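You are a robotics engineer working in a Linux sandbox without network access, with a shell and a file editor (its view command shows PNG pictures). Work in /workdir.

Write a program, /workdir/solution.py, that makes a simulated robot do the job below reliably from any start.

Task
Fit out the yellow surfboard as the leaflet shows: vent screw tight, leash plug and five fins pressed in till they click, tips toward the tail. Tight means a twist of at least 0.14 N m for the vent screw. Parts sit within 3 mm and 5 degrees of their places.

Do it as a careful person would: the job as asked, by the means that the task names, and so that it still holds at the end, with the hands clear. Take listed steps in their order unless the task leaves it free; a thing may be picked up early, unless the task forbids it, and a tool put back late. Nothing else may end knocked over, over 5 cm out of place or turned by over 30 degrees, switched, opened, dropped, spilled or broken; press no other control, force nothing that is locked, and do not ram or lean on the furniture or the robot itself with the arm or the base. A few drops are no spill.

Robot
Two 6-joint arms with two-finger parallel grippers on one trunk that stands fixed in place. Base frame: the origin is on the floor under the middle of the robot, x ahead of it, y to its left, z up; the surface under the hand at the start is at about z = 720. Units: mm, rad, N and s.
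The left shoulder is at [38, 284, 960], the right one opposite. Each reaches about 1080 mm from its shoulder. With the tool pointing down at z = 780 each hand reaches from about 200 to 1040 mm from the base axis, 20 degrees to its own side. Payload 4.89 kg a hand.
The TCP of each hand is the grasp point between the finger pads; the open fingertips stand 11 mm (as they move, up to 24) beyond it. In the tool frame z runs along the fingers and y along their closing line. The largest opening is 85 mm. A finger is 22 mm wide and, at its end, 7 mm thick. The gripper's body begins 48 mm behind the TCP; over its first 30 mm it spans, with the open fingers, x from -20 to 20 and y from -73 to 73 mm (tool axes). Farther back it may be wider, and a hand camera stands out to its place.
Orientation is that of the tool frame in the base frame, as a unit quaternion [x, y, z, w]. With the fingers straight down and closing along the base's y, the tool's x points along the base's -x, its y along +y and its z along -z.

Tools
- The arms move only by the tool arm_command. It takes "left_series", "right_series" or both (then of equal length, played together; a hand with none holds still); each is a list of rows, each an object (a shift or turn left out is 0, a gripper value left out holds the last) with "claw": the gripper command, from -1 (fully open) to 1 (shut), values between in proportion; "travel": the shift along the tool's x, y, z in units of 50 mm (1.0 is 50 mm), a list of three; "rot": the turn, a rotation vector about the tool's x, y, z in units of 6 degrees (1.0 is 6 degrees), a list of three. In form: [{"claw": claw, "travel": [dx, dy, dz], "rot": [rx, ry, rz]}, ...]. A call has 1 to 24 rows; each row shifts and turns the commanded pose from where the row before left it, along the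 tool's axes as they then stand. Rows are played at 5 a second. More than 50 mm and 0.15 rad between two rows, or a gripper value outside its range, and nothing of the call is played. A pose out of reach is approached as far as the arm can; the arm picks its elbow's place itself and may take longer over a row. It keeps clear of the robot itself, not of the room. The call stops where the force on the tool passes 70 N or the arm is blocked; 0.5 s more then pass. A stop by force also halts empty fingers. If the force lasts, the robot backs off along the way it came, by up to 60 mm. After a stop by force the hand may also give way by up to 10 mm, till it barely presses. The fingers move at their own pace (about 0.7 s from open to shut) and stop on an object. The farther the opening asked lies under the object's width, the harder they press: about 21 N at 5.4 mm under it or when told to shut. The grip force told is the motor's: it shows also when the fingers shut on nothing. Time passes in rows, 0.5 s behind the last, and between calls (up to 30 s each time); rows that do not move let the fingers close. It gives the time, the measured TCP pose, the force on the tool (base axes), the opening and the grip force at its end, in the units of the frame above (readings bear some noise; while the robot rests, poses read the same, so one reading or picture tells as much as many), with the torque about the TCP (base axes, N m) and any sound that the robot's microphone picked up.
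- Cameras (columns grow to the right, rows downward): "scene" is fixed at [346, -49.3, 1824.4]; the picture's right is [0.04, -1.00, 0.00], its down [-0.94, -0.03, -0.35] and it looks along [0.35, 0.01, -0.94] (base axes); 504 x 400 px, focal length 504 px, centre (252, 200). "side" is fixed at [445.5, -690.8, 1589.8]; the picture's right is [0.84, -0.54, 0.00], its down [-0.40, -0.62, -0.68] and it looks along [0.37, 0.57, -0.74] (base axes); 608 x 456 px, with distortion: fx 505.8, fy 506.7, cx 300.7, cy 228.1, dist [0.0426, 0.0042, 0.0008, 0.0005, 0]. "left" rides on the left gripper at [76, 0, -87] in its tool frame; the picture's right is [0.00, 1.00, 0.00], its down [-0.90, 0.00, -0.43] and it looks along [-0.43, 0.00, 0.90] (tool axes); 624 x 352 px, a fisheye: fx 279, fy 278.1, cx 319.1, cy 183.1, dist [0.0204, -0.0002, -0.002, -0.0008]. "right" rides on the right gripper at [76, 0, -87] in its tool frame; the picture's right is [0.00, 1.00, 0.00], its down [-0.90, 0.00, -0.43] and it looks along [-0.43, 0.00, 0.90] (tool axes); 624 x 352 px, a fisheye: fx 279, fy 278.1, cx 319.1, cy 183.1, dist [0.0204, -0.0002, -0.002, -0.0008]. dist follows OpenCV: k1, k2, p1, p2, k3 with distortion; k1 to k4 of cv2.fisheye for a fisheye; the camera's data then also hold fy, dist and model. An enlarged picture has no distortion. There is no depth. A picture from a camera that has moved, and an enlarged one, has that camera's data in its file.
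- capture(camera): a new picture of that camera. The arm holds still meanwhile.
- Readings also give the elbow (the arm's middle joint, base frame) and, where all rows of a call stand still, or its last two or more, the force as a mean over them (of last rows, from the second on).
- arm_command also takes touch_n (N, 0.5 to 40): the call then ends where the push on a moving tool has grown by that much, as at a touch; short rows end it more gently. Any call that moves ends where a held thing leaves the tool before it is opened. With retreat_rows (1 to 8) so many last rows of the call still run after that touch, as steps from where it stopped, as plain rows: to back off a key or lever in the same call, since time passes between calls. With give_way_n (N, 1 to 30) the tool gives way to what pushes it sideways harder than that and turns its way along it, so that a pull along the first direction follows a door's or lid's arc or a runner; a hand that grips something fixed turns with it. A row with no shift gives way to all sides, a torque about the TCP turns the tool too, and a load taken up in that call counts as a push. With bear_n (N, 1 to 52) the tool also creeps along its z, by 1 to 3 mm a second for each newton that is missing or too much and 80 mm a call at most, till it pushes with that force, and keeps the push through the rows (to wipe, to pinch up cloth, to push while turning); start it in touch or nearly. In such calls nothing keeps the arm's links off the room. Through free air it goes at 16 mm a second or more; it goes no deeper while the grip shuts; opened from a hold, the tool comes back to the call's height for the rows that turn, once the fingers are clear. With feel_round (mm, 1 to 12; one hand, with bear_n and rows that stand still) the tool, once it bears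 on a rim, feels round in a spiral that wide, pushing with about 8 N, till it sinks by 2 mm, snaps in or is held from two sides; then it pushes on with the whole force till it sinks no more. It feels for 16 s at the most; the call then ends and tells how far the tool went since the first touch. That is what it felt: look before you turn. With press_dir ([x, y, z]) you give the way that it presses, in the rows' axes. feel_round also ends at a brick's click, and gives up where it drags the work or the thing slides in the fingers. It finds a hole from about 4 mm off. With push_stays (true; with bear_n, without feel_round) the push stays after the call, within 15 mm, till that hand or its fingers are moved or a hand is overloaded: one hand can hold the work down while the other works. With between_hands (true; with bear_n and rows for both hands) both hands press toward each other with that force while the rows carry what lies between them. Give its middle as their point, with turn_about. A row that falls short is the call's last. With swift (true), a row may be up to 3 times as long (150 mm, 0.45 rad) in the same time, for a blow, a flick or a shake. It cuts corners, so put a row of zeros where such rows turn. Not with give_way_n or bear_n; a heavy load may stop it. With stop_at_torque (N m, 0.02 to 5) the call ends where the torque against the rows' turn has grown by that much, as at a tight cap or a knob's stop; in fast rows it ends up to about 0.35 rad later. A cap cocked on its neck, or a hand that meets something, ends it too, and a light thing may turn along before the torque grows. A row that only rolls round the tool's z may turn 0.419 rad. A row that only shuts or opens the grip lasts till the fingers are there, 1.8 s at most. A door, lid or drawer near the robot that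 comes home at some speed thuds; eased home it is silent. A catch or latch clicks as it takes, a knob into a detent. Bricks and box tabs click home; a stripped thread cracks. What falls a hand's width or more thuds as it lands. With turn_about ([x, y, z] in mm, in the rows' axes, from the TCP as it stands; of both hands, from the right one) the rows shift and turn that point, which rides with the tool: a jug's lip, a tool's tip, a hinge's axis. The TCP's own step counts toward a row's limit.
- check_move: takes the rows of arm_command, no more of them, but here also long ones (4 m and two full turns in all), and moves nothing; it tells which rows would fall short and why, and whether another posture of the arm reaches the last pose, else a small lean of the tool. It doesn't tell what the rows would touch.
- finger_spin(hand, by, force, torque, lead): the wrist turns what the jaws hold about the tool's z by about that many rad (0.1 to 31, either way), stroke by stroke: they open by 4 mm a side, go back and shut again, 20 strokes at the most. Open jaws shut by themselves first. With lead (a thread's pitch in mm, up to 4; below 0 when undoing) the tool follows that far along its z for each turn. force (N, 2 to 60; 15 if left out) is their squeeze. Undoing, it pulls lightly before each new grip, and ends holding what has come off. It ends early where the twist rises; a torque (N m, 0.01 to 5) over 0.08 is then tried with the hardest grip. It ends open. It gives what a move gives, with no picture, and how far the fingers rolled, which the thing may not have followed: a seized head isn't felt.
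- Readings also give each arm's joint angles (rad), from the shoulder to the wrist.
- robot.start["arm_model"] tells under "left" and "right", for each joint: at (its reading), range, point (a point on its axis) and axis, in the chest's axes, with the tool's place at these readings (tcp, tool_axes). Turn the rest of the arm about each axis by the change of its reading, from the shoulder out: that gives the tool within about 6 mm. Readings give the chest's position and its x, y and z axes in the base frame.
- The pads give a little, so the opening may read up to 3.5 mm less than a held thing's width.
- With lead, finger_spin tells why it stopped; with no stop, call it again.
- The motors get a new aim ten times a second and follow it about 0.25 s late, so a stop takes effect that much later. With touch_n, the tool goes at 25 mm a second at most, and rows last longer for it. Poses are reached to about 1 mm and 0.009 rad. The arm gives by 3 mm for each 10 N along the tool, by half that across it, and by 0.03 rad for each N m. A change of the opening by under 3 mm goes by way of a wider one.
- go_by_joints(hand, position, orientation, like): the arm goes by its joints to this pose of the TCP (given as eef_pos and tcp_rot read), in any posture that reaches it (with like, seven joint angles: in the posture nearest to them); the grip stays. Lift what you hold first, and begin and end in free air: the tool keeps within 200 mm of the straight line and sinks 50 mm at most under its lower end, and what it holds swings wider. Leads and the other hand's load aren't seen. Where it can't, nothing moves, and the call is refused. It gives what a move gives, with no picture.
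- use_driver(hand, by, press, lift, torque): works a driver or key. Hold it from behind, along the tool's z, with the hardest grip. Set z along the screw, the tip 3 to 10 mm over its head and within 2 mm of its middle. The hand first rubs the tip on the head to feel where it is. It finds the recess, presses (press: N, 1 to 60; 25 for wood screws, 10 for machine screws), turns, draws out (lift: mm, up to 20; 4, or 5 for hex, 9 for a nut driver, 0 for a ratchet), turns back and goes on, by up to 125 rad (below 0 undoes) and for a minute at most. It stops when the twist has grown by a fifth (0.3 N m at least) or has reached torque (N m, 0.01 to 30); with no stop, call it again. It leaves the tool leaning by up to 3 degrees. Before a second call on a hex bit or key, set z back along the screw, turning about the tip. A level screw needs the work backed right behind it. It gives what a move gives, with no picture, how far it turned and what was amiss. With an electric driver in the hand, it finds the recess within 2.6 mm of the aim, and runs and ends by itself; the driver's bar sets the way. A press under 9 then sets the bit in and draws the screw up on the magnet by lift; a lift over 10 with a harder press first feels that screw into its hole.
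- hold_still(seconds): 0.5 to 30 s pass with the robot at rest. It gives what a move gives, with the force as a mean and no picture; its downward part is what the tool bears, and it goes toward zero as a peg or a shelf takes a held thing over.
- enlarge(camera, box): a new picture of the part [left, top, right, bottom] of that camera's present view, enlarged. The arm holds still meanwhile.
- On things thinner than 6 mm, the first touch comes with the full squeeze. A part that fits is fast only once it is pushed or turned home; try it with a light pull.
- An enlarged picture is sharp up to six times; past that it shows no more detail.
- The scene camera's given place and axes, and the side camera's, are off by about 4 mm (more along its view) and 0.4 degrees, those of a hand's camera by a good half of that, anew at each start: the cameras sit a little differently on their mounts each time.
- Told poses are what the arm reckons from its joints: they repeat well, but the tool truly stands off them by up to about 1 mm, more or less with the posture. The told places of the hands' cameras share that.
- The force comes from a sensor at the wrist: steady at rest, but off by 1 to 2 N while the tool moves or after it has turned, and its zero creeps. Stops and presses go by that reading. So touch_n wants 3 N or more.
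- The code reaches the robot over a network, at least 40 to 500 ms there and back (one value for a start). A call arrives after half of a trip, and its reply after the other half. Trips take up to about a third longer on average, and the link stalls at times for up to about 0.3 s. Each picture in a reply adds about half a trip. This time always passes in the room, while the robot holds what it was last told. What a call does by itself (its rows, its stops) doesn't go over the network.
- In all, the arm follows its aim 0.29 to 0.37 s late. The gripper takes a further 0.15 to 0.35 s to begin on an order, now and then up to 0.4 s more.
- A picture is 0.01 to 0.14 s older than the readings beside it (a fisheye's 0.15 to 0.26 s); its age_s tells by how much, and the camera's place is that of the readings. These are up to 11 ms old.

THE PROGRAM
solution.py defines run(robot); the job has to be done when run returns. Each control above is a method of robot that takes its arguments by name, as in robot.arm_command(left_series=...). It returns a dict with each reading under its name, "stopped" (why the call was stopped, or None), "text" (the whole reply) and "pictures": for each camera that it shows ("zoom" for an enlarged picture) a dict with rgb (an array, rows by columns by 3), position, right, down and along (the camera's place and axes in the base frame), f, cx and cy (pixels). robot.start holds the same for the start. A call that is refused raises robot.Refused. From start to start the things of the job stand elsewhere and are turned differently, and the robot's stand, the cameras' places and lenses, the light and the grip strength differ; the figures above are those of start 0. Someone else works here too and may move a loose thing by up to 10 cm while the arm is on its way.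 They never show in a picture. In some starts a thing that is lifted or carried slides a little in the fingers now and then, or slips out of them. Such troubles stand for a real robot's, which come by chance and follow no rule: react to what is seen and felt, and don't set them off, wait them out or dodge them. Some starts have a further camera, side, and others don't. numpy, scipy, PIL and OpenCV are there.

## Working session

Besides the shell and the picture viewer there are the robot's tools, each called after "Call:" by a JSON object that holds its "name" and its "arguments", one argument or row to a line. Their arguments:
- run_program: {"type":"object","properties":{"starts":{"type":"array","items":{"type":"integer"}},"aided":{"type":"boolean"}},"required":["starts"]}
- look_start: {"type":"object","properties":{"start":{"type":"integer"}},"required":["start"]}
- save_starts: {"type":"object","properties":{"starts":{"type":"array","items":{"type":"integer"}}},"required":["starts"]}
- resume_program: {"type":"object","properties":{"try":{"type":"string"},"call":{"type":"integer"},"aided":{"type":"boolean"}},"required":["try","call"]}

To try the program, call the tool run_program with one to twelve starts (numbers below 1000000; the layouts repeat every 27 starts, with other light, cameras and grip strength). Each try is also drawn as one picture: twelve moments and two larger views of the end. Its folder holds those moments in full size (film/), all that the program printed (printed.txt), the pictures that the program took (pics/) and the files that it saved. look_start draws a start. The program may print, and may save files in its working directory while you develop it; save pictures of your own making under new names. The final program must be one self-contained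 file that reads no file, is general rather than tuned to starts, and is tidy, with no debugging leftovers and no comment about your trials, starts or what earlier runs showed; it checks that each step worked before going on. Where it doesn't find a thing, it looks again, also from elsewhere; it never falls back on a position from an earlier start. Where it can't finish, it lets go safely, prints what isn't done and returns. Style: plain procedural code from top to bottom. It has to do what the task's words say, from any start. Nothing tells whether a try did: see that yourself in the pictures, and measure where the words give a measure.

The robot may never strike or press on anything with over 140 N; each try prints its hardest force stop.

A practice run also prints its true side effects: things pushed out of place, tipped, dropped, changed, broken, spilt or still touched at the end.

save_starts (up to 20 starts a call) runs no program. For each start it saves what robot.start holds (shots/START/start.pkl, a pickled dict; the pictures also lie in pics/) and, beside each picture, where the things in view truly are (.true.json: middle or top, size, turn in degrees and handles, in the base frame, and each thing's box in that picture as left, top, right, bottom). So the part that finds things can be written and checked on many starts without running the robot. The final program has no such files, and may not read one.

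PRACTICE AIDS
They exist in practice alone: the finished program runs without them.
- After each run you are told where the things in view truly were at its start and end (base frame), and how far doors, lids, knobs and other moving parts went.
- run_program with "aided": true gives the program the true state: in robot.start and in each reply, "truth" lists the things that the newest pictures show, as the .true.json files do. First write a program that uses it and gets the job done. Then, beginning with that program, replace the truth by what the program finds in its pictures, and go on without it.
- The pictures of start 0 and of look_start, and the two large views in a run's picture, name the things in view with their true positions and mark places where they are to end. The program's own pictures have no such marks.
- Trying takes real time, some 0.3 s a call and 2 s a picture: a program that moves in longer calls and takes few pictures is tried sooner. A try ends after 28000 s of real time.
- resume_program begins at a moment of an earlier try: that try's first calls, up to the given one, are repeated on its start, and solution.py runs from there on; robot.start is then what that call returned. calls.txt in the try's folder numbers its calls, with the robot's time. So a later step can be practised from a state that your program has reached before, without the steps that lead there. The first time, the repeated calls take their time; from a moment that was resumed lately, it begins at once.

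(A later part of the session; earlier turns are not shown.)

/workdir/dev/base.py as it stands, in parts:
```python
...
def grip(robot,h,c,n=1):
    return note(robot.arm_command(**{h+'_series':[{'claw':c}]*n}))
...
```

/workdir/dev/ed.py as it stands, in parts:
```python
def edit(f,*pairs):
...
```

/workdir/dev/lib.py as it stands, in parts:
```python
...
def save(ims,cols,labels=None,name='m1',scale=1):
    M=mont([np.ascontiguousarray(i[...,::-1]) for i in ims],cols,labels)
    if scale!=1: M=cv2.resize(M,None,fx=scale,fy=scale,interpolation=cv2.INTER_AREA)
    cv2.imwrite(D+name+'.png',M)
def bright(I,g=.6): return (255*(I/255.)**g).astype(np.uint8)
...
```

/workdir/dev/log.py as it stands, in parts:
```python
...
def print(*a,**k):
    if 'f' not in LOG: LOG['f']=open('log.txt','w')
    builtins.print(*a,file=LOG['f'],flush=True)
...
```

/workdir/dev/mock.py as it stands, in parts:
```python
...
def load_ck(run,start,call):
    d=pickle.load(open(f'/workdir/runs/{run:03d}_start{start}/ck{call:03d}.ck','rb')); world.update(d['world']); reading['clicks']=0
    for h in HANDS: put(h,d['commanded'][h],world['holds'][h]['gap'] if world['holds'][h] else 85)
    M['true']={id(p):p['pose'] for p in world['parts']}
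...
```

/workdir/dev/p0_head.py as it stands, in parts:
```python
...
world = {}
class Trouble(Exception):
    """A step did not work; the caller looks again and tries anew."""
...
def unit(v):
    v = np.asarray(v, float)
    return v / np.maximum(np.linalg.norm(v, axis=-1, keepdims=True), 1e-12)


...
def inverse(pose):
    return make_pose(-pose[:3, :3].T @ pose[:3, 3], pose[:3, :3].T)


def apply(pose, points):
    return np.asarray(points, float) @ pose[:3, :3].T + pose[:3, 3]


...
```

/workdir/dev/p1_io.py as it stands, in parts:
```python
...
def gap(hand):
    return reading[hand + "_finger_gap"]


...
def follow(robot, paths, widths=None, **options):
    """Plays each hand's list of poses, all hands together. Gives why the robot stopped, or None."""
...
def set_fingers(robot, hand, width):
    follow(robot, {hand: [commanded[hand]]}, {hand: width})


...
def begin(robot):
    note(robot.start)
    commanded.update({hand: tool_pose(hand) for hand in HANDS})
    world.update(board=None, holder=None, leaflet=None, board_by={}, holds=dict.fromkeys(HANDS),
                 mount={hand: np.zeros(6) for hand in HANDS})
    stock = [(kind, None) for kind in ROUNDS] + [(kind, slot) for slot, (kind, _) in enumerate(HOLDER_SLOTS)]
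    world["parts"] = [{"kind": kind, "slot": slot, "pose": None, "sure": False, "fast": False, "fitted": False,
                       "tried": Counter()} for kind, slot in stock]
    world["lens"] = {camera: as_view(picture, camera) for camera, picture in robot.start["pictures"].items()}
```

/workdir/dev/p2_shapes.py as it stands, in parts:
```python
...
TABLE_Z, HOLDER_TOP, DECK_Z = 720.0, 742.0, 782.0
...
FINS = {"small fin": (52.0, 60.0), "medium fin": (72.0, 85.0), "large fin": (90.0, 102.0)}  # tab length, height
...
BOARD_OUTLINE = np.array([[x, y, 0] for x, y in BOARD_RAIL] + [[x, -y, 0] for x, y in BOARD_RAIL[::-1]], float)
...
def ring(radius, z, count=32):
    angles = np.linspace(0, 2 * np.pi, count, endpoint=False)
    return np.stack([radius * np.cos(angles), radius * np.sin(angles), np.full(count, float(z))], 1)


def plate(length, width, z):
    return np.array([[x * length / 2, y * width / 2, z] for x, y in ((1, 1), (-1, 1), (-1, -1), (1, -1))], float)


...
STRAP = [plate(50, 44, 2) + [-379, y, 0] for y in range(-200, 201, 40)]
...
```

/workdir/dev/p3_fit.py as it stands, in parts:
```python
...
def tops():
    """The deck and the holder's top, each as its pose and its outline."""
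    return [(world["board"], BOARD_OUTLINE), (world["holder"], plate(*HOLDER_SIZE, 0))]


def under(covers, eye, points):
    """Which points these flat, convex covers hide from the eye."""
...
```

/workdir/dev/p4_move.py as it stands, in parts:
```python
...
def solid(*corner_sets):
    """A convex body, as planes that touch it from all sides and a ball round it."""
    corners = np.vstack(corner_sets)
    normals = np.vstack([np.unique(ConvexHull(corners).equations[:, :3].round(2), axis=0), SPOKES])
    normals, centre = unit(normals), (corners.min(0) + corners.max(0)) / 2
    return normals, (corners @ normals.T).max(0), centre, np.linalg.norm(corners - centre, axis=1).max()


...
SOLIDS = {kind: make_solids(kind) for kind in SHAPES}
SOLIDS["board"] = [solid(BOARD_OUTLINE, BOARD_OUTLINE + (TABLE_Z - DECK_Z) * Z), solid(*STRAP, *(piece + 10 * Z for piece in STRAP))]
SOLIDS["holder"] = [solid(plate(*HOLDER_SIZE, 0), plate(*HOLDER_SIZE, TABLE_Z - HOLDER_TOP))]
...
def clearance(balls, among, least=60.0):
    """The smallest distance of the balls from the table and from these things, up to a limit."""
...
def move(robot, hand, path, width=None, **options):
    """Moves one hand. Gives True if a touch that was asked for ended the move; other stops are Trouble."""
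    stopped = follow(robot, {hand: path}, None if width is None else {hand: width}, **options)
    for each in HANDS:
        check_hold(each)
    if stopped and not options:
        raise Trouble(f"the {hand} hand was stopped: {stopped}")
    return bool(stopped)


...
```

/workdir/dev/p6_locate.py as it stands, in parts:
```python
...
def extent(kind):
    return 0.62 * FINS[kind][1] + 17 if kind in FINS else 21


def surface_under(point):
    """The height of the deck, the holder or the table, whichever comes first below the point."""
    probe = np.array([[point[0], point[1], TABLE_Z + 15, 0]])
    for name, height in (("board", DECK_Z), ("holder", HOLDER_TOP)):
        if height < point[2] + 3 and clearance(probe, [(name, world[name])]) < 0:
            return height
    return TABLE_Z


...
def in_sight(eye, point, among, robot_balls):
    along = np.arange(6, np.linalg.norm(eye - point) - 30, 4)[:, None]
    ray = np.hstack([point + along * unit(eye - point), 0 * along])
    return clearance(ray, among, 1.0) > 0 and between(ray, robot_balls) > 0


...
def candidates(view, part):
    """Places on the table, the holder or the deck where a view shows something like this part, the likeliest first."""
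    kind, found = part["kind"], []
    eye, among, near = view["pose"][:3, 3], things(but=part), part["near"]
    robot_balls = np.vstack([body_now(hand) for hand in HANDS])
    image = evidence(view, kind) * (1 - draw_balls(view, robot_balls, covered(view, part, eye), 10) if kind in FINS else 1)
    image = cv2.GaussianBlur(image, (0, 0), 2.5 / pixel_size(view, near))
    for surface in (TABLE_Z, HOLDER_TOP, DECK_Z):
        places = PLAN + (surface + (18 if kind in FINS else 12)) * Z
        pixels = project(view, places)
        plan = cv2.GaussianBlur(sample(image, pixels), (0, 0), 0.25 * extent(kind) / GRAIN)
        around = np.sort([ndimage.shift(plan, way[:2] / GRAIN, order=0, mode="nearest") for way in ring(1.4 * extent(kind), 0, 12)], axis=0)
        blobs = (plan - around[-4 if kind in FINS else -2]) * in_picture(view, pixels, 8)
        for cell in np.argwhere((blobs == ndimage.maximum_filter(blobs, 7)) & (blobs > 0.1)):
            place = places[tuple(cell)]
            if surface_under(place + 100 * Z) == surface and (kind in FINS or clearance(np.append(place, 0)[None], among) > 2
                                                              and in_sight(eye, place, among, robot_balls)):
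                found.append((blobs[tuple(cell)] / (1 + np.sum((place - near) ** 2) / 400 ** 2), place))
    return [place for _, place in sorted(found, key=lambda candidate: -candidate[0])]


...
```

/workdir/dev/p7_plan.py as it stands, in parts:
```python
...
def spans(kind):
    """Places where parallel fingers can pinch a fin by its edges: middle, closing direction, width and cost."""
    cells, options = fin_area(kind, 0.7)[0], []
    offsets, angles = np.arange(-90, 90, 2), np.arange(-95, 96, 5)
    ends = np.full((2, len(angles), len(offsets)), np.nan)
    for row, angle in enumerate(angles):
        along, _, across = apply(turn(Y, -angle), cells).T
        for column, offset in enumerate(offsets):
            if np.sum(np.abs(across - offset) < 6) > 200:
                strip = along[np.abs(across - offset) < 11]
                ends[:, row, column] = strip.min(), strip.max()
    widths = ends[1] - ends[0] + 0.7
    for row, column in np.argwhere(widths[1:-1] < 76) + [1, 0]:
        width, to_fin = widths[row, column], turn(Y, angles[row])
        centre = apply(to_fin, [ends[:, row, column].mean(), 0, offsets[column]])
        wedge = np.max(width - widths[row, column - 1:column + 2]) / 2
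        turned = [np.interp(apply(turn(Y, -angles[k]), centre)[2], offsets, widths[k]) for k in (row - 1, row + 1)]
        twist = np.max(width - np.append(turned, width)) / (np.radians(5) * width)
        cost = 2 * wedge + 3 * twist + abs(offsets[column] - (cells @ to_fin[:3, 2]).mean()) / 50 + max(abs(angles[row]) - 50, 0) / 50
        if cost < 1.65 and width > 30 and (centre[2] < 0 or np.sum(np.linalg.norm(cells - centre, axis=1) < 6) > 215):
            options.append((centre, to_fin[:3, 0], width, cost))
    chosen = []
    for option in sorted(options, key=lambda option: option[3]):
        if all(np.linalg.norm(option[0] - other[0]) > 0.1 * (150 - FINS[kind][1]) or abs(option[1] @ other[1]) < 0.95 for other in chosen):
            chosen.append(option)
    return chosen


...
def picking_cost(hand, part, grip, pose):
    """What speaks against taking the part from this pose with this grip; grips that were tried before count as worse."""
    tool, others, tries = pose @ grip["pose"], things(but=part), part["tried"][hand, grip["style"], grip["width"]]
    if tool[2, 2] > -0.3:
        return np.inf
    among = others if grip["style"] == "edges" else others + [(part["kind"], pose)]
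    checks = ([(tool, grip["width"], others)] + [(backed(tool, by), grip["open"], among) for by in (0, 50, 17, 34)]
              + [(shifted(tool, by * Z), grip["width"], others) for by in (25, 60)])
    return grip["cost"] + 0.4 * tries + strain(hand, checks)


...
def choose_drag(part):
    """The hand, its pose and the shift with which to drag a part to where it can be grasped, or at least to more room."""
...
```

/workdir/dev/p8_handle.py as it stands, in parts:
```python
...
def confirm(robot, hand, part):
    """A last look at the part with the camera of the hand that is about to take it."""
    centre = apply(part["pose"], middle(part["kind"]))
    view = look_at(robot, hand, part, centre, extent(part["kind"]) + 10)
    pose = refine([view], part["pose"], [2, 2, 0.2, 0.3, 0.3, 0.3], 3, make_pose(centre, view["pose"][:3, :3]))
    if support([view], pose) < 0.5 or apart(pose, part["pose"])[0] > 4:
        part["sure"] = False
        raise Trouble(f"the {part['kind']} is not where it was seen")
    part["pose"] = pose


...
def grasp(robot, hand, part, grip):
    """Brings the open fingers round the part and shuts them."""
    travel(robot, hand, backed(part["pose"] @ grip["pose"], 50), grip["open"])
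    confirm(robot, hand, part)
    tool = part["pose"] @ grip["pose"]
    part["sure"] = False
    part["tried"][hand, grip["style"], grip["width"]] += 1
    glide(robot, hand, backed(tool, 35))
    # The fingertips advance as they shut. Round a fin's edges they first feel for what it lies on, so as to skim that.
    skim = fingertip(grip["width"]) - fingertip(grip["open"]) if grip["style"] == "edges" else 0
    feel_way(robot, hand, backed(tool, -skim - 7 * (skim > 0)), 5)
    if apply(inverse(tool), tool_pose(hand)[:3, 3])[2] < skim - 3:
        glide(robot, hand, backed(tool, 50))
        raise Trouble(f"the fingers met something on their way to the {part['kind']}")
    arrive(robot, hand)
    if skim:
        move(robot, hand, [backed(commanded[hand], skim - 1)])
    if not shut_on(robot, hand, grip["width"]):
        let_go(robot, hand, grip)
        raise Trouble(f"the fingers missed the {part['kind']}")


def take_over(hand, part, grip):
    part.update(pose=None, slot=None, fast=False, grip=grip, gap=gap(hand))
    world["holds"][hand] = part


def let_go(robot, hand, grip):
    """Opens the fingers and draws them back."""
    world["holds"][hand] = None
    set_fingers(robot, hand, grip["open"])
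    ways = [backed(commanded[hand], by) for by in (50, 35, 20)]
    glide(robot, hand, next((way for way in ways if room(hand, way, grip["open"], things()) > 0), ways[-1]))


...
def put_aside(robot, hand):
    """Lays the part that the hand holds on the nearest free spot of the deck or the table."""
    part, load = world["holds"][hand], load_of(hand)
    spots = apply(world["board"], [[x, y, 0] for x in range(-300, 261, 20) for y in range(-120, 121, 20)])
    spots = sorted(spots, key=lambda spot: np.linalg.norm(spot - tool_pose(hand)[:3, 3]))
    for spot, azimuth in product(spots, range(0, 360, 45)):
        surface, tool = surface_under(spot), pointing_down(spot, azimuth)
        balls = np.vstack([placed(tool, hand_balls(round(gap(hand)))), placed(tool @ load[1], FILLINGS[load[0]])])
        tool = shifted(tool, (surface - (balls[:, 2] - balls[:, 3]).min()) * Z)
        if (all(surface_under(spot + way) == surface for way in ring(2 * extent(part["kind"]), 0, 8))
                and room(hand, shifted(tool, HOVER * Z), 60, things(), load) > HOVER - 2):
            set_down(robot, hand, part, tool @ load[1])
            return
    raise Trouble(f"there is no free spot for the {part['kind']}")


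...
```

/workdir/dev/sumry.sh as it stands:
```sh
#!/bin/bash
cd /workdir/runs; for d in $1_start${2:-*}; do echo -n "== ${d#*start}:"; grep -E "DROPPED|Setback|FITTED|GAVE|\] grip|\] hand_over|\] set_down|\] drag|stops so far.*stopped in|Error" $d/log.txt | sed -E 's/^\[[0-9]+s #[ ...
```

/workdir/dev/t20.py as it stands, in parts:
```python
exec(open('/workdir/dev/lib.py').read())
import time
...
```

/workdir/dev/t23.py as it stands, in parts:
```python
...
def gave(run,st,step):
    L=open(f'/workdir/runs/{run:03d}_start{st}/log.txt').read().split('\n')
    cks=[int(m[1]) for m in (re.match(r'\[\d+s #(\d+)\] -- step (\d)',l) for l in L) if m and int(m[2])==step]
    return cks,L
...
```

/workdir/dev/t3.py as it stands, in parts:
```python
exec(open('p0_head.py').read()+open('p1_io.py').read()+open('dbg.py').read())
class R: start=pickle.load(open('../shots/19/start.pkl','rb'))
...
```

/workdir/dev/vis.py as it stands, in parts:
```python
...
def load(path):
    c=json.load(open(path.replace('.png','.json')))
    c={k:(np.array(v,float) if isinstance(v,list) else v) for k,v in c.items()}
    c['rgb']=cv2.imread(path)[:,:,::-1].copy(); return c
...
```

View /workdir/dev/m1.png

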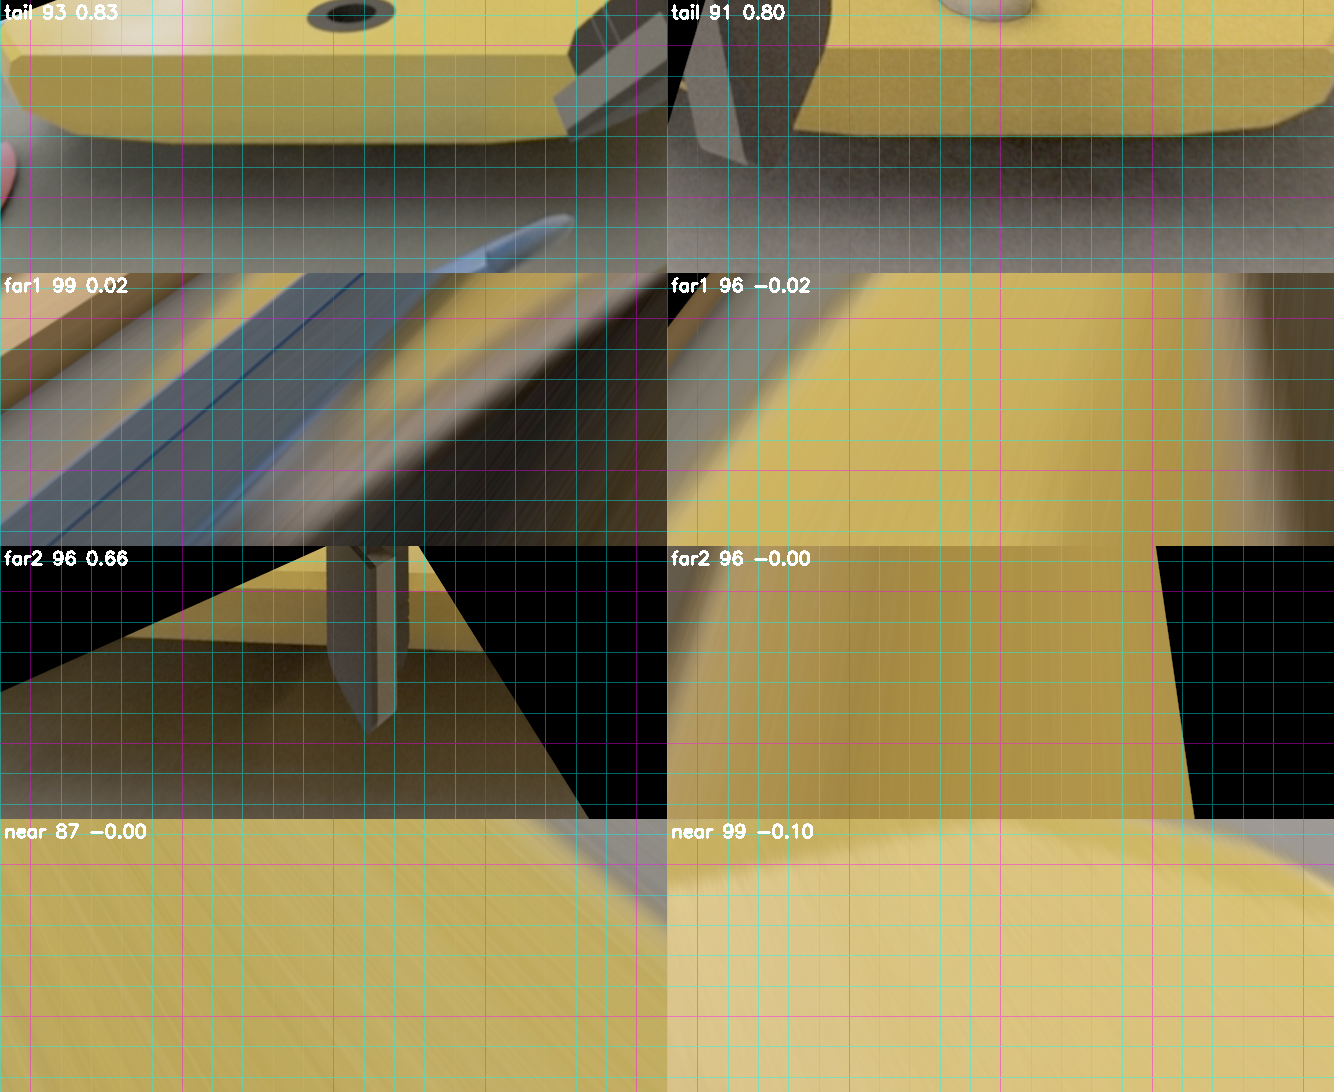

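```bash
cd /workdir/dev; cat lib.py mock.py t23.py t24.py; ./sumry.sh 024 | cut -c1-700
```

```text
import os,sys,glob,pickle
D='/workdir/dev/'
sys.path.insert(0,D)
for _f in sorted(glob.glob(D+'p[0-9]_*.py'))+[D+'dbg.py']:
    exec(compile(open(_f).read(),_f,'exec'))
from mont import mont
np.set_printoptions(suppress=True,precision=2,linewidth=200)
def ld(run,n): return pickle.load(open(glob.glob(f'/workdir/runs/{run:03d}_*/{n}.pkl')[0],'rb'))
def tp(d,h): return make_pose(d['reading'][h+'_eef_pos'],Rotation.from_quat(d['reading'][h+'_tcp_rot']).as_matrix())
def save(ims,cols,labels=None,name='m1',scale=1):
    M=mont([np.ascontiguousarray(i[...,::-1]) for i in ims],cols,labels)
    if scale!=1: M=cv2.resize(M,None,fx=scale,fy=scale,interpolation=cv2.INTER_AREA)
    cv2.imwrite(D+name+'.png',M)
def bright(I,g=.6): return (255*(I/255.)**g).astype(np.uint8)
def rect(view,T,xs,ys):
    A,B=np.meshgrid(xs,ys); u=project(view,apply(T,np.stack([A,B,0*A],-1))).astype(np.float32)
    return cv2.remap(view['rgb'],u[...,0],u[...,1],cv2.INTER_LINEAR)
def grid(I,xs,ys,step=10):
    I=I.copy(); O=I.copy()
    for v in range(int(np.ceil(xs.min()/step))*step,int(xs.max())+1,step):
        i=int(np.argmin(abs(xs-v))); O[:,i]=(0,255,255) if v%(5*step) else (255,0,255)
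    for v in range(int(np.ceil(ys.min()/step))*step,int(ys.max())+1,step):
        i=int(np.argmin(abs(ys-v))); O[i]=(0,255,255) if v%(5*step) else (255,0,255)
    return (I*.6+O*.4).astype(np.uint8)
def overlay(view,kind,pose,pieces=None,g=.7,I=None,col=(0,255,255)):
    I=bright(view['rgb'],g).copy() if I is None else I
    p,n,_=edges_of(view,pose)
    for u in project(view,apply(pose,p)): cv2.circle(I,(int(u[0]*8),int(u[1]*8)),10,col,-1,cv2.LINE_AA,3)
    return I
def pic(run,name,cam='x'):
    import vis
    world.setdefault('mount',{}); return as_view(vis.load(glob.glob(f'/workdir/runs/{run:03d}_*/pics/{name}.png')[0]),cam)
def pr(T): return f"{T[:3,3].round(1)} x{T[:3,0].round(2)} z{T[:3,2].round(3)}"
class Fake:
    def __init__(s,n): s.start=pickle.load(open(f'/workdir/shots/{n}/start.pkl','rb'))
yaw=lambda T:round(np.degrees(np.arctan2(T[1,0],T[0,0])))
def lv(run,start,n):
    f=glob.glob(f'/workdir/runs/{run:03d}_start{start}/v{n:03d}_*.pkl')[0]; d=pickle.load(open(f,'rb')); d['name']=os.path.basename(f)[:-4]
    for v in d['views']:
        for k in ('rgb','hidden'):
            if k in v: v[k]=cv2.imdecode(v[k],cv2.IMREAD_UNCHANGED)
        if 'kind' in v: v['contrast']=contrast(v,v['kind']); v.setdefault('covers',())
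    return d
def overlay(view,pose,g=.7,size=480,ev=False):
    I=bright(view['rgb'],g).copy()
    if ev:
        E=evidence(view,view['kind'])
        I=np.repeat(np.uint8(np.clip(E,0,1)*255)[...,None],3,2)
    I[view['hidden']>0]=I[view['hidden']>0]*.7+np.array([0,0,60])
    if pose is not None:
        tol=max(0.6,1.2*pixel_size(view,pose[:3,3])); m=match_edges(view,pose,1.5*tol)
        ok=np.zeros(len(m[0]),bool)
        if len(ok): ok[np.flatnonzero(m[3])[np.abs(misfit(view,pose,m))<tol]]=True
        for u,o in zip(project(view,apply(pose,m[0])),ok): cv2.circle(I,(int(u[0]*8),int(u[1]*8)),14,(0,255,255) if o else (255,0,255),-1,cv2.LINE_AA,3)
    k=size/max(I.shape[:2]); I=cv2.resize(I,None,fx=k,fy=k,interpolation=cv2.INTER_AREA)
    O=np.zeros((size,size,3),np.uint8); O[:I.shape[0],:I.shape[1]]=I[:size,:size]; return O
def showfits(items,cols=4,size=480,ev=False,name='m1'):
    ims=[];L=[]
    for it in items:
        d=lv(*it)
        for v in d['views']:
            ims.append(overlay(v,d['result'][1],size=size)); L.append(f"{it[1]} {d['name']} {v['camera']}")
            if ev: ims.append(overlay(v,None,size=size,ev=True)); L.append('')
    save(ims,cols,L,name)
exec(open('/workdir/dev/t10.py').read().split("if __name__")[0])
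M={'width':6,'true':{},'path':0,'log':[],'least':{}}
def put(h,T,g=None):
    q=joints_for(h,T)
    if q is None: M['log'].append(f'!unreach {h} {traceback.extract_stack()[-4].name}'); q=arm_joints(h)
    reading[h+'_eef_pos']=T[:3,3].copy(); reading[h+'_tcp_rot']=Rotation.from_matrix(T[:3,:3]).as_quat(); reading[h+'_joint angles']=np.insert(q,2,0)
    if g is not None: reading[h+'_finger_gap']=g
    commanded[h]=T
import traceback
def load_ck(run,start,call):
    d=pickle.load(open(f'/workdir/runs/{run:03d}_start{start}/ck{call:03d}.ck','rb')); world.update(d['world']); reading['clicks']=0
    for h in HANDS: put(h,d['commanded'][h],world['holds'][h]['gap'] if world['holds'][h] else 85)
    M['true']={id(p):p['pose'] for p in world['parts']}
def follow(robot,paths,widths=None,**o):
    for h,p in paths.items():
        M['path']+=len(p)*.2+.7; w=(widths or {}).get(h)
        for T in p[1::3]:
            if joints_for(h,T) is None: M['log'].append(f'!unreach on the way {h}')
        put(h,p[-1],M['width'] if w==0 else w)
        d=between(body_now(h,False),body_now(OTHER[h],False))
        if d<3: M['log'].append(f'!arms {d:.0f} {traceback.extract_stack()[-4].name}')
def look_at(robot,camera,part,centre,radius): return dict(present_view(camera))
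def close_up(robot,camera,centre,radius): return dict(present_view(camera))
def capture(robot,camera): return dict(present_view(camera))
def confirm(robot,hand,part): pass
_grasp=grasp
def grasp(robot,hand,part,grip):
    M['width']=grip['width']; M['log'].append(f"{hand[0].upper()}:{grip['style'].replace('faces','')[:8]} c{grip['cost']:.1f}"); _grasp(robot,hand,part,grip)
def sight(robot,hand,part,socket=None):
    if part['kind']=='leash plug' and socket is not None and not part.get('bar'):
        part['bar']=1; part['grip']=dict(part['grip'],pose=turn(Z,rng.uniform(-90,90))@part['grip']['pose'])
def measure(views,part,place): return 1,M['true'][id(part)] if part['pose'] is None else part['pose']
def candidates(view,part): return [apply(M['true'][id(part)],middle(part['kind']))]
def aimed(view,*a,**k): return view
def best_fit(views,guesses,*a,**k): return 1,guesses[0]
def both_views(*a): return []
def feel_way(robot,hand,goal,touch,step=5):
    move(robot,hand,line(commanded[hand],shifted(goal,8*Z) if step==2.5 else goal,step)); return False
def enter(robot,hand,part,socket): move(robot,hand,[shifted(socket,3*Z*(part['kind'] in ROUNDS))@part['grip']['pose']])
def press(*a): return True
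def tighten(*a): return True
def fit_board(views,board,mount,*a): return board,mount,1
_route=route
def route(hand,goal,width):
    t=time.time(); r=_route(hand,goal,width); dt=time.time()-t
    if r is None or dt>3: M['log'].append(f"(route {hand[0]} {'NONE' if r is None else len(r)} {dt:.0f}s {traceback.extract_stack()[-3].name})")
    return r
rng=np.random.default_rng(0)
def play(first=0,last=7):
    for step,part in enumerate(world['parts']):
        if step<first or step>=last: continue
        troubles=0
        for _ in range(14):
            try: advance(None,part,step)
            except Trouble as e: troubles+=1; M['log'].append(f'<{e}>')
            if part['fitted'] or troubles>2: break
        M['log'].append('|')
        if not part['fitted']: return False
    return True
def fresh(s):
    setup(s); M.update(path=0,log=[]); M['true']={id(p):p['pose'] for p in world['parts']}
    for h in HANDS: world['board_by'][h]=world['board']
if __name__=='__main__':
    for s in map(int,sys.argv[1:]):
        t=time.time(); fresh(s)
        for h in HANDS: park(None,h)
        for h in HANDS: calibrate(None,h)
        ok=play()
        for h in HANDS: park(None,h)
        print(s,'OK' if ok else 'FAIL',f"{M['path']:.0f}s cpu{time.time()-t:.0f}",' '.join(M['log']),flush=True)
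exec(open('/workdir/dev/mock.py').read().rsplit("if __name__",1)[0].replace("def candidates(","def _c(").replace("def measure(","def _m(").replace("def best_fit(","def _b(").replace("def aimed(","def _a("))
import re,vis
def gave(run,st,step):
    L=open(f'/workdir/runs/{run:03d}_start{st}/log.txt').read().split('\n')
    cks=[int(m[1]) for m in (re.match(r'\[\d+s #(\d+)\] -- step (\d)',l) for l in L) if m and int(m[2])==step]
    return cks,L
def pics(run,st,a,b):
    return [f for f in sorted(glob.glob(f'/workdir/runs/{run:03d}_start{st}/pics/*.png'),key=lambda f:int(os.path.basename(f).split('_')[0])) if a<=int(os.path.basename(f).split('_')[0])<=b and 'zoom' not in f]
if __name__=='__main__':
    ims=[];Ls=[]
    for st,step,P in ((87,1,[778,56,733]),(88,0,[732,29,731]),(96,1,[668,59,733])):
        cks,L=gave(24,st,step); load_ck(24,st,cks[-2]); F=pics(24,st,cks[-2],cks[-1]); print(st,cks,len(F))
        for f in F[:7]:
            v=as_view(vis.load(f),f.split('_')[-1][:-4]); u=project(v,np.array(P,float)); r=70/pixel_size(v,np.array(P,float))
            A=np.array([[110/r,0,110-u[0]*110/r],[0,110/r,110-u[1]*110/r]]); ims.append(bright(cv2.warpAffine(v['rgb'],A,(220,220),flags=cv2.INTER_CUBIC),.7)); Ls.append(f'{st} {v["camera"]}')
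        while len(ims)%7: ims.append(0*ims[0]); Ls.append('')
    save(ims,7,Ls)
exec(open('/workdir/dev/t23.py').read().rsplit("if __name__",1)[0])
# find views that see the tail face / far rail / near rail at a low angle
faces={'tail':([31,0],[0,1]),'far1':([-70,148],[-.967,.254]),'far2':([-200,176],[-.985,.17]),'near':([-110,-158],[.975,.22])}
best={k:[] for k in faces}
for st in (96,88,87,91,93,99,106,83):
    cks,L=gave(24,st,0); load_ck(24,st,cks[0]); B=world['board']
    for f in glob.glob(f'/workdir/runs/024_start{st}/pics/*zoom.json'):
        import json; j=json.load(open(f)); j=j.get('camera',j); eye=np.array(j['position']); al=np.array(j['along'])
        for k,(c,d) in faces.items():
            P=apply(B,[*c,-35]); n=B[:3,:3]@np.array([d[1],-d[0],0.]); t=unit(eye-P)
            if -t@al>np.cos(np.arctan(200/j['f'])): best[k].append((t@n,st,f,B))
ims=[];Ls=[]
for k,(c,d) in faces.items():
    for s,st,f,B in sorted(best[k],key=lambda r:-r[0])[:4:2]:
        v=as_view(vis.load(f[:-5]+'.png'),'x'); T=B@make_pose([*c,0],np.array([[d[0],d[1],0],[0,0,1],[d[1],-d[0],0]]).T)
        xs=np.arange(-110,110,.33); ys=np.arange(15,-75,-.33); ims.append(grid(bright(rect(v,T,xs,ys),.6),xs,ys)); Ls.append(f'{k} {st} {s:.2f}')
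save(ims,2,Ls)
== 101: L DROP L !sits badly in fingers. SD L LOST L !sits badly in fingers. SD L =0 R lean 60 -1 4 -7 w32 SD DROP R lean 180 1 4 0 w32 HO LOST R =1 L DROP R edges w57 HO =2 L DROP L =3 R DROP R edges w75 HO =4 L DROP L edges w32 HO LOST L edges w71 HO !cannot be made out in fingers. HO !cannot be made out in fingers. HO !cannot be made out in fingers. HO !is not where it was seen. SD L edges w45 !does not come free. L edges w71 HO LOST L edges w71 HO !L hand was stopped: stopped in row 5 (left hand): held thing left tool; commanded pose is now measured one. HO LOST L edges w58 HO !cannot be made out in fingers. HO !cannot be made out in fingers. HO !cannot be made out in fingers. HO !cannot
== 106: L DROP L =0 R lean 30 -1 7 0 w32 SD DROP L lean 180 -1 4 0 w32 HO =1 L DROP L edges w59 HO !L hand was stopped: stopped in row 4 (left hand): held thing left tool; commanded pose is now measured one. HO LOST R edges w59 HO !R hand was stopped: stopped in row 4 (right hand): held thing L tool; commanded pose is now measured one. HO LOST drag L R edges w61 HO =2 L DROP R edges w53 HO !no clear view of the. L =3 L DROP R =4 L !is not where it was seen. L DROP L =5 R DROP L edges w32 HO LOST R edges w71 HO !is not where it was seen. HO !is not where it was seen. HO =6
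== 81: R lean 15 1 7 0 w27 SD DROP L lean 30 -1 4 0 w27 SD L =0 R DROP L =1 L DROP L edges w61 HO =2 L DROP R edges w53 !fingers missed the. R edges w53 !fingers missed the. R edges w53 !fingers missed the. R edges w36 !fingers missed the. R edges w53 !fingers missed the. R edges w36 !fingers missed the. == GAVE UP 3 L DROP R =4 L DROP R edges w71 HO =5 R DROP !is nowhere to be seen. !no clear view of the. !is nowhere to be seen. !no clear view of the. 2x !is nowhere to be seen. == GAVE UP 6
== 83: R SD DROP R lean 180 -1 4 0 w27 HO =0 L DROP L =1 L DROP 6x !is nowhere to be seen. == GAVE UP 2 L DROP drag L R edges w75 HO LOST R edges w75 HO =3 L DROP R edges w64 !fingers missed the. L edges w64 !fingers missed the. L edges w53 !fingers missed the. R edges w64 HO !cannot be made out in fingers. HO !cannot be made out in fingers. HO !is not where it was seen. 2x HO =4 L DROP R edges w32 HO LOST R edges w71 HO =5 R !is not where it was seen. R DROP drag R R edges w71 HO =6
== 86: L !fingers missed the. L DROP 2x !is nowhere to be seen. !no clear view of the. !is nowhere to be seen. !no clear view of the. !is nowhere to be seen. == GAVE UP 0 R DROP L =1 L DROP R edges w60 HO =2 L DROP L edges w75 HO =3 L DROP L edges w75 HO =4 L DROP L edges w71 HO !cannot be made out in fingers. HO !cannot be made out in fingers. HO !cannot be made out in fingers. HO !cannot be made out in fingers. SD L edges w64 2x HO =5 L DROP L edges w71 HO LOST drag L L edges w71 HO =6
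== 87: L DROP 6x !is nowhere to be seen. == GAVE UP 0 R DROP 6x !is nowhere to be seen. == GAVE UP 1 L DROP R edges w71 HO =2 L DROP drag L R edges w75 HO =3 R DROP L edges w70 HO =4 L DROP L edges w71 2x HO =5 R DROP L !no clear view of the. L =6
== 88: L DROP 6x !is nowhere to be seen. == GAVE UP 0 R DROP L =1 L DROP L edges w57 HO =2 L DROP drag L L =3 L DROP L edges w75 HO =4 L DROP 10x drag R drag L 3x drag R drag L 7x !no clear view of the. == GAVE UP 5 R DROP L edges w71 HO =6
== 90: R lean 180 1 4 0 w27 HO DROP L lean 60 1 4 0 w27 SD L =0 R lean 30 -1 7 0 w32 SD DROP L =1 L DROP R edges w60 HO =2 L DROP !no clear view of the. 2x drag R 7x !no clear view of the. == GAVE UP 3 L DROP R edges w75 HO =4 L !is not where it was seen. L !is not where it was seen. !is not in holder. !no clear view of the. L DROP 2x !no clear view of the. drag R !no clear view of the. drag R 7x !no clear view of the. == GAVE UP 5 !is not in holder. !no clear view of the. drag R R edges w71 HO DROP R edges w53 HO !is not where it was seen. HO =6
== 91: R lean 180 1 4 0 w27 HO DROP R lean 180 -1 4 0 w27 HO =0 R lean 15 -1 7 0 w32 SD DROP L =1 L DROP R !sits badly in fingers. 2x HO =2 L DROP L =3 L DROP L edges w75 HO =4 L DROP drag R 7x !no clear view of the. == GAVE UP 5 R DROP drag R 7x !no clear view of the. == GAVE UP 6
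== 93: L DROP R lean 120 -1 4 -7 w27 HO =0 R DROP R lean 180 1 4 0 w32 HO LOST 6x !is nowhere to be seen. == GAVE UP 1 L DROP L edges w57 HO =2 L DROP L =3 L DROP L edges w59 !fingers missed the. L edges w53 !fingers missed the. drag L R edges w53 !fingers missed the. R edges w59 !is not where it was seen. !no clear view of the. R edges w36 HO LOST R edges w36 HO LOST drag L 7x !no clear view of the. == GAVE UP 4 L DROP R HO =5 R DROP L !is not where it was seen. L =6
== 96: R lean 180 1 4 0 w27 HO DROP R lean 45 1 4 0 w27 SD L =0 R DROP 2x !no hand can get at the. !is nowhere to be seen. L lean 90 -1 4 7 w32 !is not where it was seen. 2x !is nowhere to be seen. == GAVE UP 1 L DROP L edges w61 HO =2 L DROP 6x !no clear view of the. == GAVE UP 3 L DROP L edges w75 HO =4 L DROP drag L L edges w64 2x HO =5 L DROP R =6
== 99: !is nowhere to be seen. R SD DROP L lean 45 1 4 0 w27 SD L =0 !is nowhere to be seen. R DROP L =1 L DROP L edges w61 HO =2 L DROP L edges w64 HO =3 R DROP L edges w75 HO =4 R HO DROP L edges w71 2x HO =5 R DROP 6x !no clear view of the. == GAVE UP 6
```

```bash
cd /workdir/dev; cat > t25.py <<'E'
exec(open('/workdir/dev/t23.py').read().rsplit("if __name__",1)[0])
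import json
# pictures whose camera looks under the board at the lowest angle
rows=[]
for d in sorted(glob.glob('/workdir/runs/024_start*')):
    st=int(d.split('start')[1]); cks,L=gave(24,st,0); load_ck(24,st,cks[0]); B=world['board']
    for f in glob.glob(d+'/pics/*.json'):
        if 'true' in f: continue
        j=json.load(open(f)); j=j.get('camera',j) if isinstance(j.get('camera'),dict) else j
        eye=np.array(j['position']); al=np.array(j['along'])
        e=apply(inverse(B),eye)
        P=apply(B,[-100,0,-50])
        if unit(P-eye)@al>0.9 and j['f']<700: rows.append((np.degrees(np.arctan2(e[2]+30,np.hypot(e[0]+50,e[1]))),st,f,e))
rows.sort(key=lambda r:r[0]); print(len(rows)); ims=[];Ls=[]
for r in rows[:6]:
    print(r[0].round(),r[1],r[2][-20:],r[3].round()); I=cv2.imread(r[2][:-5]+'.png')[...,::-1]; ims.append(cv2.resize(bright(I,.5),(624,624*I.shape[0]//I.shape[1]))); Ls.append(str(r[1]))
H=max(i.shape[0] for i in ims); ims=[np.pad(i,((0,H-i.shape[0]),(0,0),(0,0))) for i in ims]
save(ims,3,Ls,scale=.8)
E
python3 t25.py
```

```text
672
24.0 93 3/pics/835_zoom.json [253.  53. 104.]
24.0 96 6/pics/761_zoom.json [-317. -361.  172.]
24.0 90 0/pics/294_zoom.json [ 416. -137.  190.]
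26.0 91 1/pics/289_zoom.json [ 375. -121.  190.]
27.0 101 1/pics/323_zoom.json [ 351. -170.  189.]
28.0 101 1/pics/370_zoom.json [ 354. -116.  191.]
```

View /workdir/start0/pics/000_side.png

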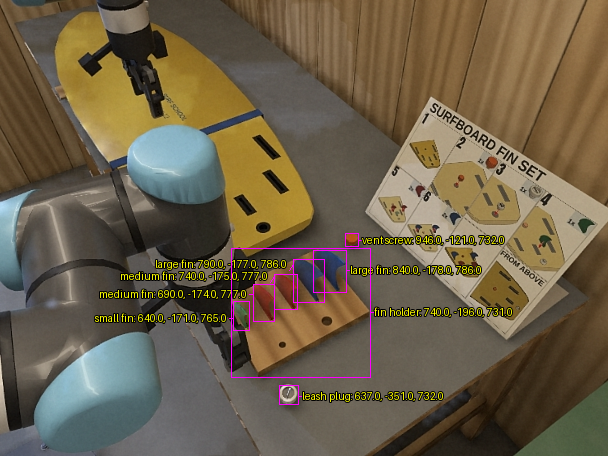

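View /workdir/dev/m1.png

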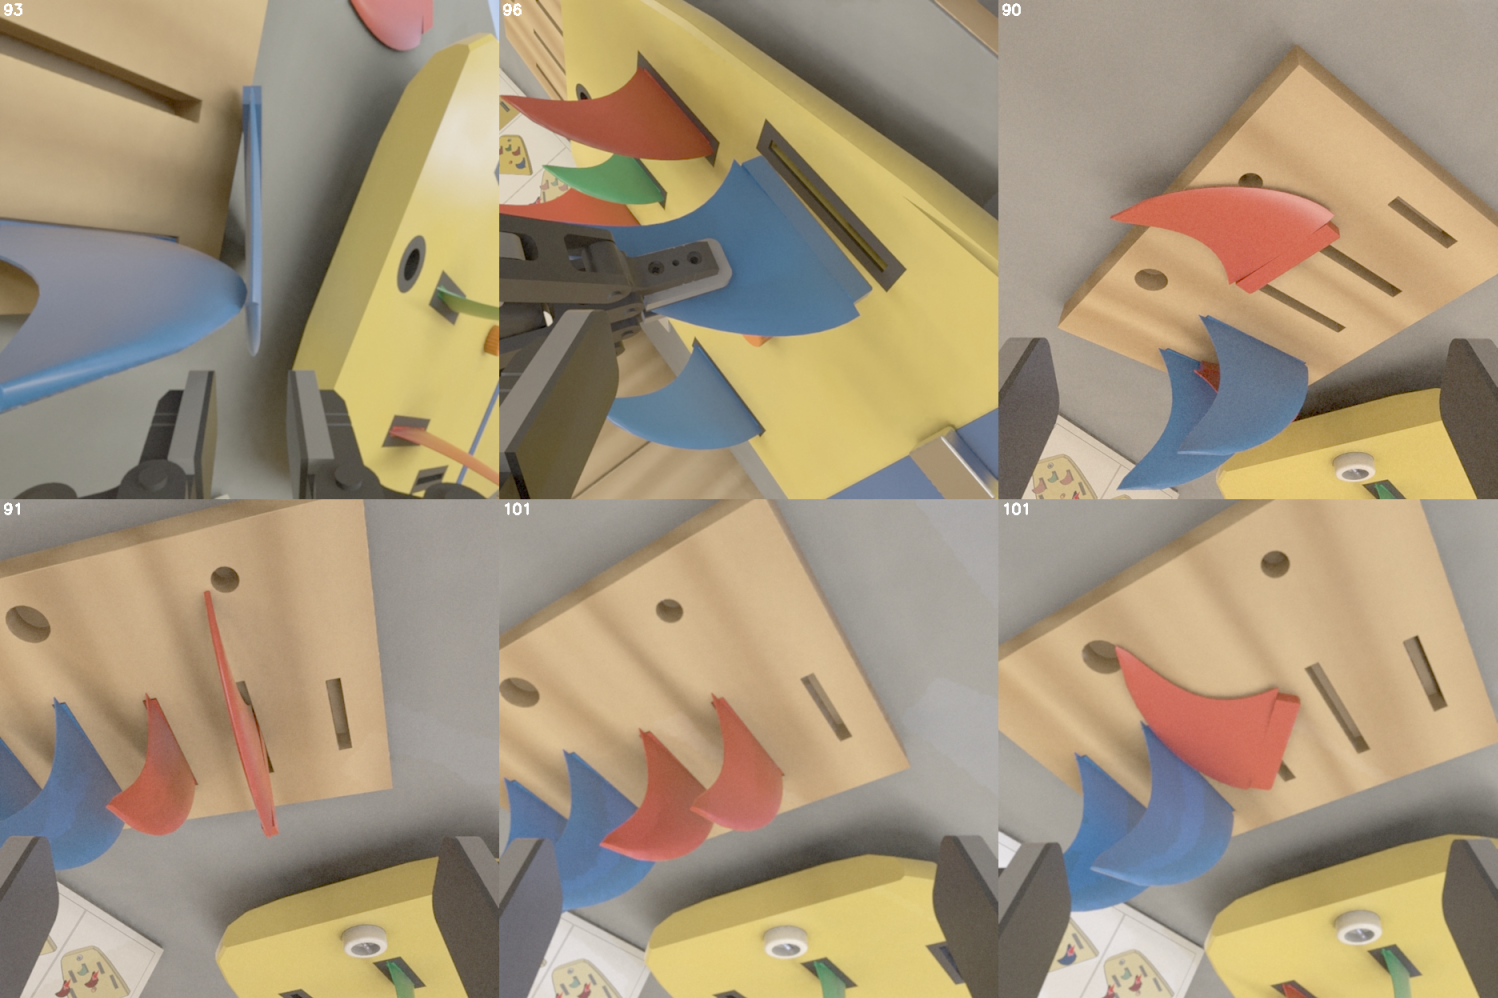

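```bash
cd /workdir/runs; for d in 024_start*; do s=${d#*start}; grep -E "survey|DROPPED|GAVE" $d/log.txt | awk -v s=$s '/survey/{b=$0} /DROPPED/{d=$0} /GAVE/{print s, substr(b,index(b,"survey")+8,24), substr(d,index(d,"DROPPED")+8), substr($0,index($0,"GAVE")+7,110)}'; done; ls 024_start81 | grep -v -E "pkl|ck$"
```

```text
101 '[820.0, -20.0, 782.0] y large fin row 18/28 [928.0, 236.0, 1071.0]  5  TRUE [([920.0, -180.0, 786.0], -90.0, 0), ([797.0, 23.0, 888.0], 75.0, 57)]
101 '[820.0, -20.0, 782.0] y large fin row 18/28 [928.0, 236.0, 1071.0]  6  TRUE [([921.0, -180.0, 811.0], -90.0, 0), ([797.0, 23.0, 888.0], 75.0, 57)]
81 '[775.0, -25.0, 782.0] y medium fin row 7/18 [798.0, -40.0, 889.0]  3  TRUE [([740.0, -176.0, 777.0], -91.0, 0), ([736.0, -81.0, 739.0], -27.0, 72)]
81 '[775.0, -25.0, 782.0] y large fin row 24/28 [628.0, 212.0, 889.0]  6  TRUE [([530.0, 305.0, 3.0], 149.0, 91), ([925.0, 215.0, 826.0], -90.0, 0)]
83 '[775.0, 40.0, 782.0] ya small fin row 4/17 [662.0, -52.0, 871.0]  2  TRUE [([130.0, -653.0, 3.0], -176.0, 91)]
86 '[735.0, 140.0, 782.0] y vent screw row 6/21 [637.0, 75.0, 872.0]  0 
87 '[740.0, 80.0, 782.0] ya vent screw row 5/26 [671.0, -72.0, 819.0]  0  TRUE [([268.0, 121.0, 13.0], -20.0, 90)]
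87 '[740.0, 80.0, 782.0] ya leash plug row 7/13 [731.0, 82.0, 876.0]  1  TRUE [([778.0, 54.0, 733.0], -77.0, 60)]
88 '[830.0, 35.0, 782.0] ya vent screw row 8/21 [766.0, -14.0, 849.0]  0  TRUE [([733.0, 21.0, 731.0], -69.0, 53)]
88 '[830.0, 35.0, 782.0] ya large fin row 7/24 [867.0, 32.0, 933.0]  5  TRUE [([927.0, -129.0, 786.0], -90.0, 0), ([912.0, 12.0, 723.0], -54.0, 91)]
90 '[835.0, -15.0, 782.0] y medium fin row 12/19 [881.0, -15.0, 885.0]  3  TRUE [([799.0, -173.0, 777.0], -69.0, 0), ([854.0, -140.0, 786.0], -52.0, 31)]
90 '[835.0, -15.0, 782.0] y large fin row 9/21 [930.0, 12.0, 891.0]  5  TRUE [([945.0, -156.0, 740.0], -72.0, 73), ([848.0, -156.0, 786.0], -69.0, 0)]
91 '[725.0, 35.0, 782.0] ya large fin row 13/19 [889.0, 193.0, 870.0]  5  TRUE [([859.0, -204.0, 786.0], -106.0, 0), ([910.0, 80.0, 751.0], -87.0, 61)]
91 '[725.0, 35.0, 782.0] ya large fin row 22/28 [585.0, 267.0, 949.0]  6  TRUE [([366.0, 327.0, 3.0], -73.0, 91), ([905.0, 79.0, 723.0], -89.0, 91)]
93 '[780.0, -70.0, 782.0] y leash plug row 4/12 [821.0, -108.0, 855.0]  1 
93 '[780.0, -70.0, 782.0] y medium fin row 8/15 [703.0, -57.0, 886.0]  4  TRUE [([642.0, -110.0, 723.0], -126.0, 91), ([878.0, 41.0, 818.0], -90.0, 0)]
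96 '[725.0, 85.0, 782.0] ya leash plug row 17/20 [730.0, 83.0, 843.0]  1  TRUE [([668.0, 59.0, 733.0], -178.0, 60)]
96 '[725.0, 85.0, 782.0] ya medium fin row 8/13 [803.0, 133.0, 870.0]  3  TRUE [([758.0, -54.0, 777.0], -94.0, 0), ([801.0, 133.0, 832.0], -90.0, 0)]
99 '[790.0, 35.0, 782.0] ya large fin row 6/31 [898.0, -29.0, 919.0]  6  TRUE [([951.0, 120.0, 749.0], 104.0, 126), ([925.0, 265.0, 826.0], -90.0, 0)]
calls.txt
film
film.png
log.txt
pics
printed.txt
solution.py
```

```bash
cd /workdir/dev; cp -r /workdir/dev /tmp/dev_bak_1330; python3 - <<'E'
from ed import edit
edit('p4_move.py',
('''SOLIDS["board"] = [solid(BOARD_OUTLINE, BOARD_OUTLINE + (TABLE_Z - DECK_Z) * Z), solid(*STRAP, *(piece + 10 * Z for piece in STRAP))]''',
'''SOLIDS["board"] = [solid(BOARD_OUTLINE, BOARD_OUTLINE - 31 * Z, plate(800, 300, TABLE_Z - DECK_Z) - 750 * X),
                   solid(*STRAP, *(piece + 10 * Z for piece in STRAP))]'''),
('''    stopped = follow(robot, {hand: path}, None if width is None else {hand: width}, **options)
''','''    stopped = follow(robot, {hand: path}, None if width is None else {hand: width}, **options)
    if stopped and "left the tool" in stopped:
        set_fingers(robot, hand, 0)
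'''))
edit('p6_locate.py',
('''    probe = np.array([[point[0], point[1], TABLE_Z + 15, 0]])
    for name, height in (("board", DECK_Z), ("holder", HOLDER_TOP)):
        if height < point[2] + 3 and clearance(probe, [(name, world[name])]) < 0:
''','''    for name, height in (("board", DECK_Z), ("holder", HOLDER_TOP)):
        if height < point[2] + 3 and clearance(np.array([[*point[:2], height - 7, 0]]), [(name, world[name])]) < 0:
'''),
('''            if surface_under(place + 100 * Z) == surface and (kind in FINS or clearance(np.append(place, 0)[None], among) > 2
                                                              and in_sight(eye, place, among, robot_balls)):
''','''            if surface_under(place) != surface or under(tops(), eye, place[None])[0]:
                continue
            if kind in FINS or clearance(np.append(place, 0)[None], among) > 2 and in_sight(eye, place, among, robot_balls):
'''))
edit('p7_plan.py',
('if cost < 1.65 and width > 30 and','if cost < 1.65 and width > 48 and'),
('''    if tool[2, 2] > -0.3:
        return np.inf
    among = others if''','''    if tool[2, 2] > -0.3 or (grip["style"] == "edges" and part["misses"] > 1):
        return np.inf
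    among = others if'''))
edit('p1_io.py',('''"fitted": False,
                       "tried": Counter()}''','''"fitted": False,
                       "misses": 0, "tried": Counter()}'''))
edit('p8_handle.py',
('''        let_go(robot, hand, grip)
        raise Trouble(f"the fingers missed''','''        part["misses"] += 1
        let_go(robot, hand, grip)
        raise Trouble(f"the fingers missed'''),
('''    part["sure"] = False
    hand, tool, way = choose_drag(part)''','''    part.update(sure=False, misses=0)
    hand, tool, way = choose_drag(part)'''),
('''part.update(pose=None, slot=None, fast=False, grip=grip, gap=gap(hand))''','''part.update(pose=None, slot=None, fast=False, misses=0, grip=grip)'''),
('''    for spot, azimuth in product(spots, range(0, 360, 45)):''','''    for spare, spot, azimuth in product((2, 1.2, 0.6), spots, range(0, 360, 45)):'''),
('''ring(2 * extent(part["kind"]), 0, 8))''','''ring(spare * extent(part["kind"]), 0, 8))'''))
E
grep -n '"gap"\|\[.gap.\]' *.py | head; cat t20.py | head -20; python3 - <<'E'
exec(open('/workdir/dev/lib.py').read())
for k in FINS: print(k,[(round(w),round(c,2),p[::2].round().tolist()) for p,d,w,c in spans(k)])
E
```

```text
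mock.py:12:    for h in HANDS: put(h,d['commanded'][h],world['holds'][h]['gap'] if world['holds'][h] else 85)
exec(open('/workdir/dev/lib.py').read())
import time
ims=[]
for kind in FINS:
    t=time.time(); S=spans(kind); print(kind,len(S),round(time.time()-t,1))
    I=np.full((560,560,3),255,np.uint8); f=lambda p:(int(260+4*p[0]),int(470-4*p[2]))
    for p in fin_area(kind,.5)[0]: cv2.circle(I,f(p),1,(200,200,200),-1)
    for k,(c,d,w,cost) in enumerate(S):
        col=(0,150,0) if cost<.8 else (0,0,255) if cost<1.6 else (255,0,0)
        cv2.line(I,f(c-d*w/2),f(c+d*w/2),col,1); cv2.putText(I,f'{k}',f(c+d*w/2),0,.4,col)
        print('  ',k,c[::2].round(0),round(np.degrees(np.arctan2(d[2],d[0]))),round(w),round(cost,2),end=';')
    print(); ims.append(I)
save(ims,3)
small fin [(58, np.float64(0.0), [-5.0, 15.0]), (60, np.float64(0.01), [6.0, 15.0]), (61, np.float64(0.2), [1.0, 6.0]), (63, np.float64(0.21), [2.0, 6.0]), (58, np.float64(0.21), [-2.0, 4.0]), (57, np.float64(0.25), [14.0, 23.0]), (63, np.float64(0.31), [1.0, 8.0]), (57, np.float64(0.38), [2.0, -6.0]), (61, np.float64(0.41), [-3.0, -3.0]), (63, np.float64(0.43), [9.0, 14.0]), (59, np.float64(0.44), [3.0, -6.0]), (52, np.float64(0.65), [0.0, -16.0]), (62, np.float64(0.81), [-4.0, -2.0]), (48, np.float64(0.86), [-1.0, 28.0]), (66, np.float64(1.01), [7.0, 15.0]), (71, np.float64(1.27), [16.0, 21.0]), (59, np.float64(1.53), [-5.0, 12.0])]
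medium fin [(64, np.float64(0.16), [-4.0, 34.0]), (75, np.float64(0.17), [-6.0, 15.0]), (75, np.float64(0.31), [-4.0, 7.0]), (70, np.float64(0.37), [-6.0, 28.0]), (75, np.float64(0.45), [-1.0, -0.0]), (59, np.float64(0.46), [-1.0, 40.0]), (72, np.float64(0.76), [0.0, -12.0]), (53, np.float64(1.0), [4.0, 48.0]), (75, np.float64(1.54), [-6.0, 18.0])]
large fin [(71, np.float64(0.48), [-0.0, 48.0]), (64, np.float64(0.76), [4.0, 56.0]), (58, np.float64(1.45), [9.0, 62.0]), (53, np.float64(1.59), [15.0, 63.0])]
```

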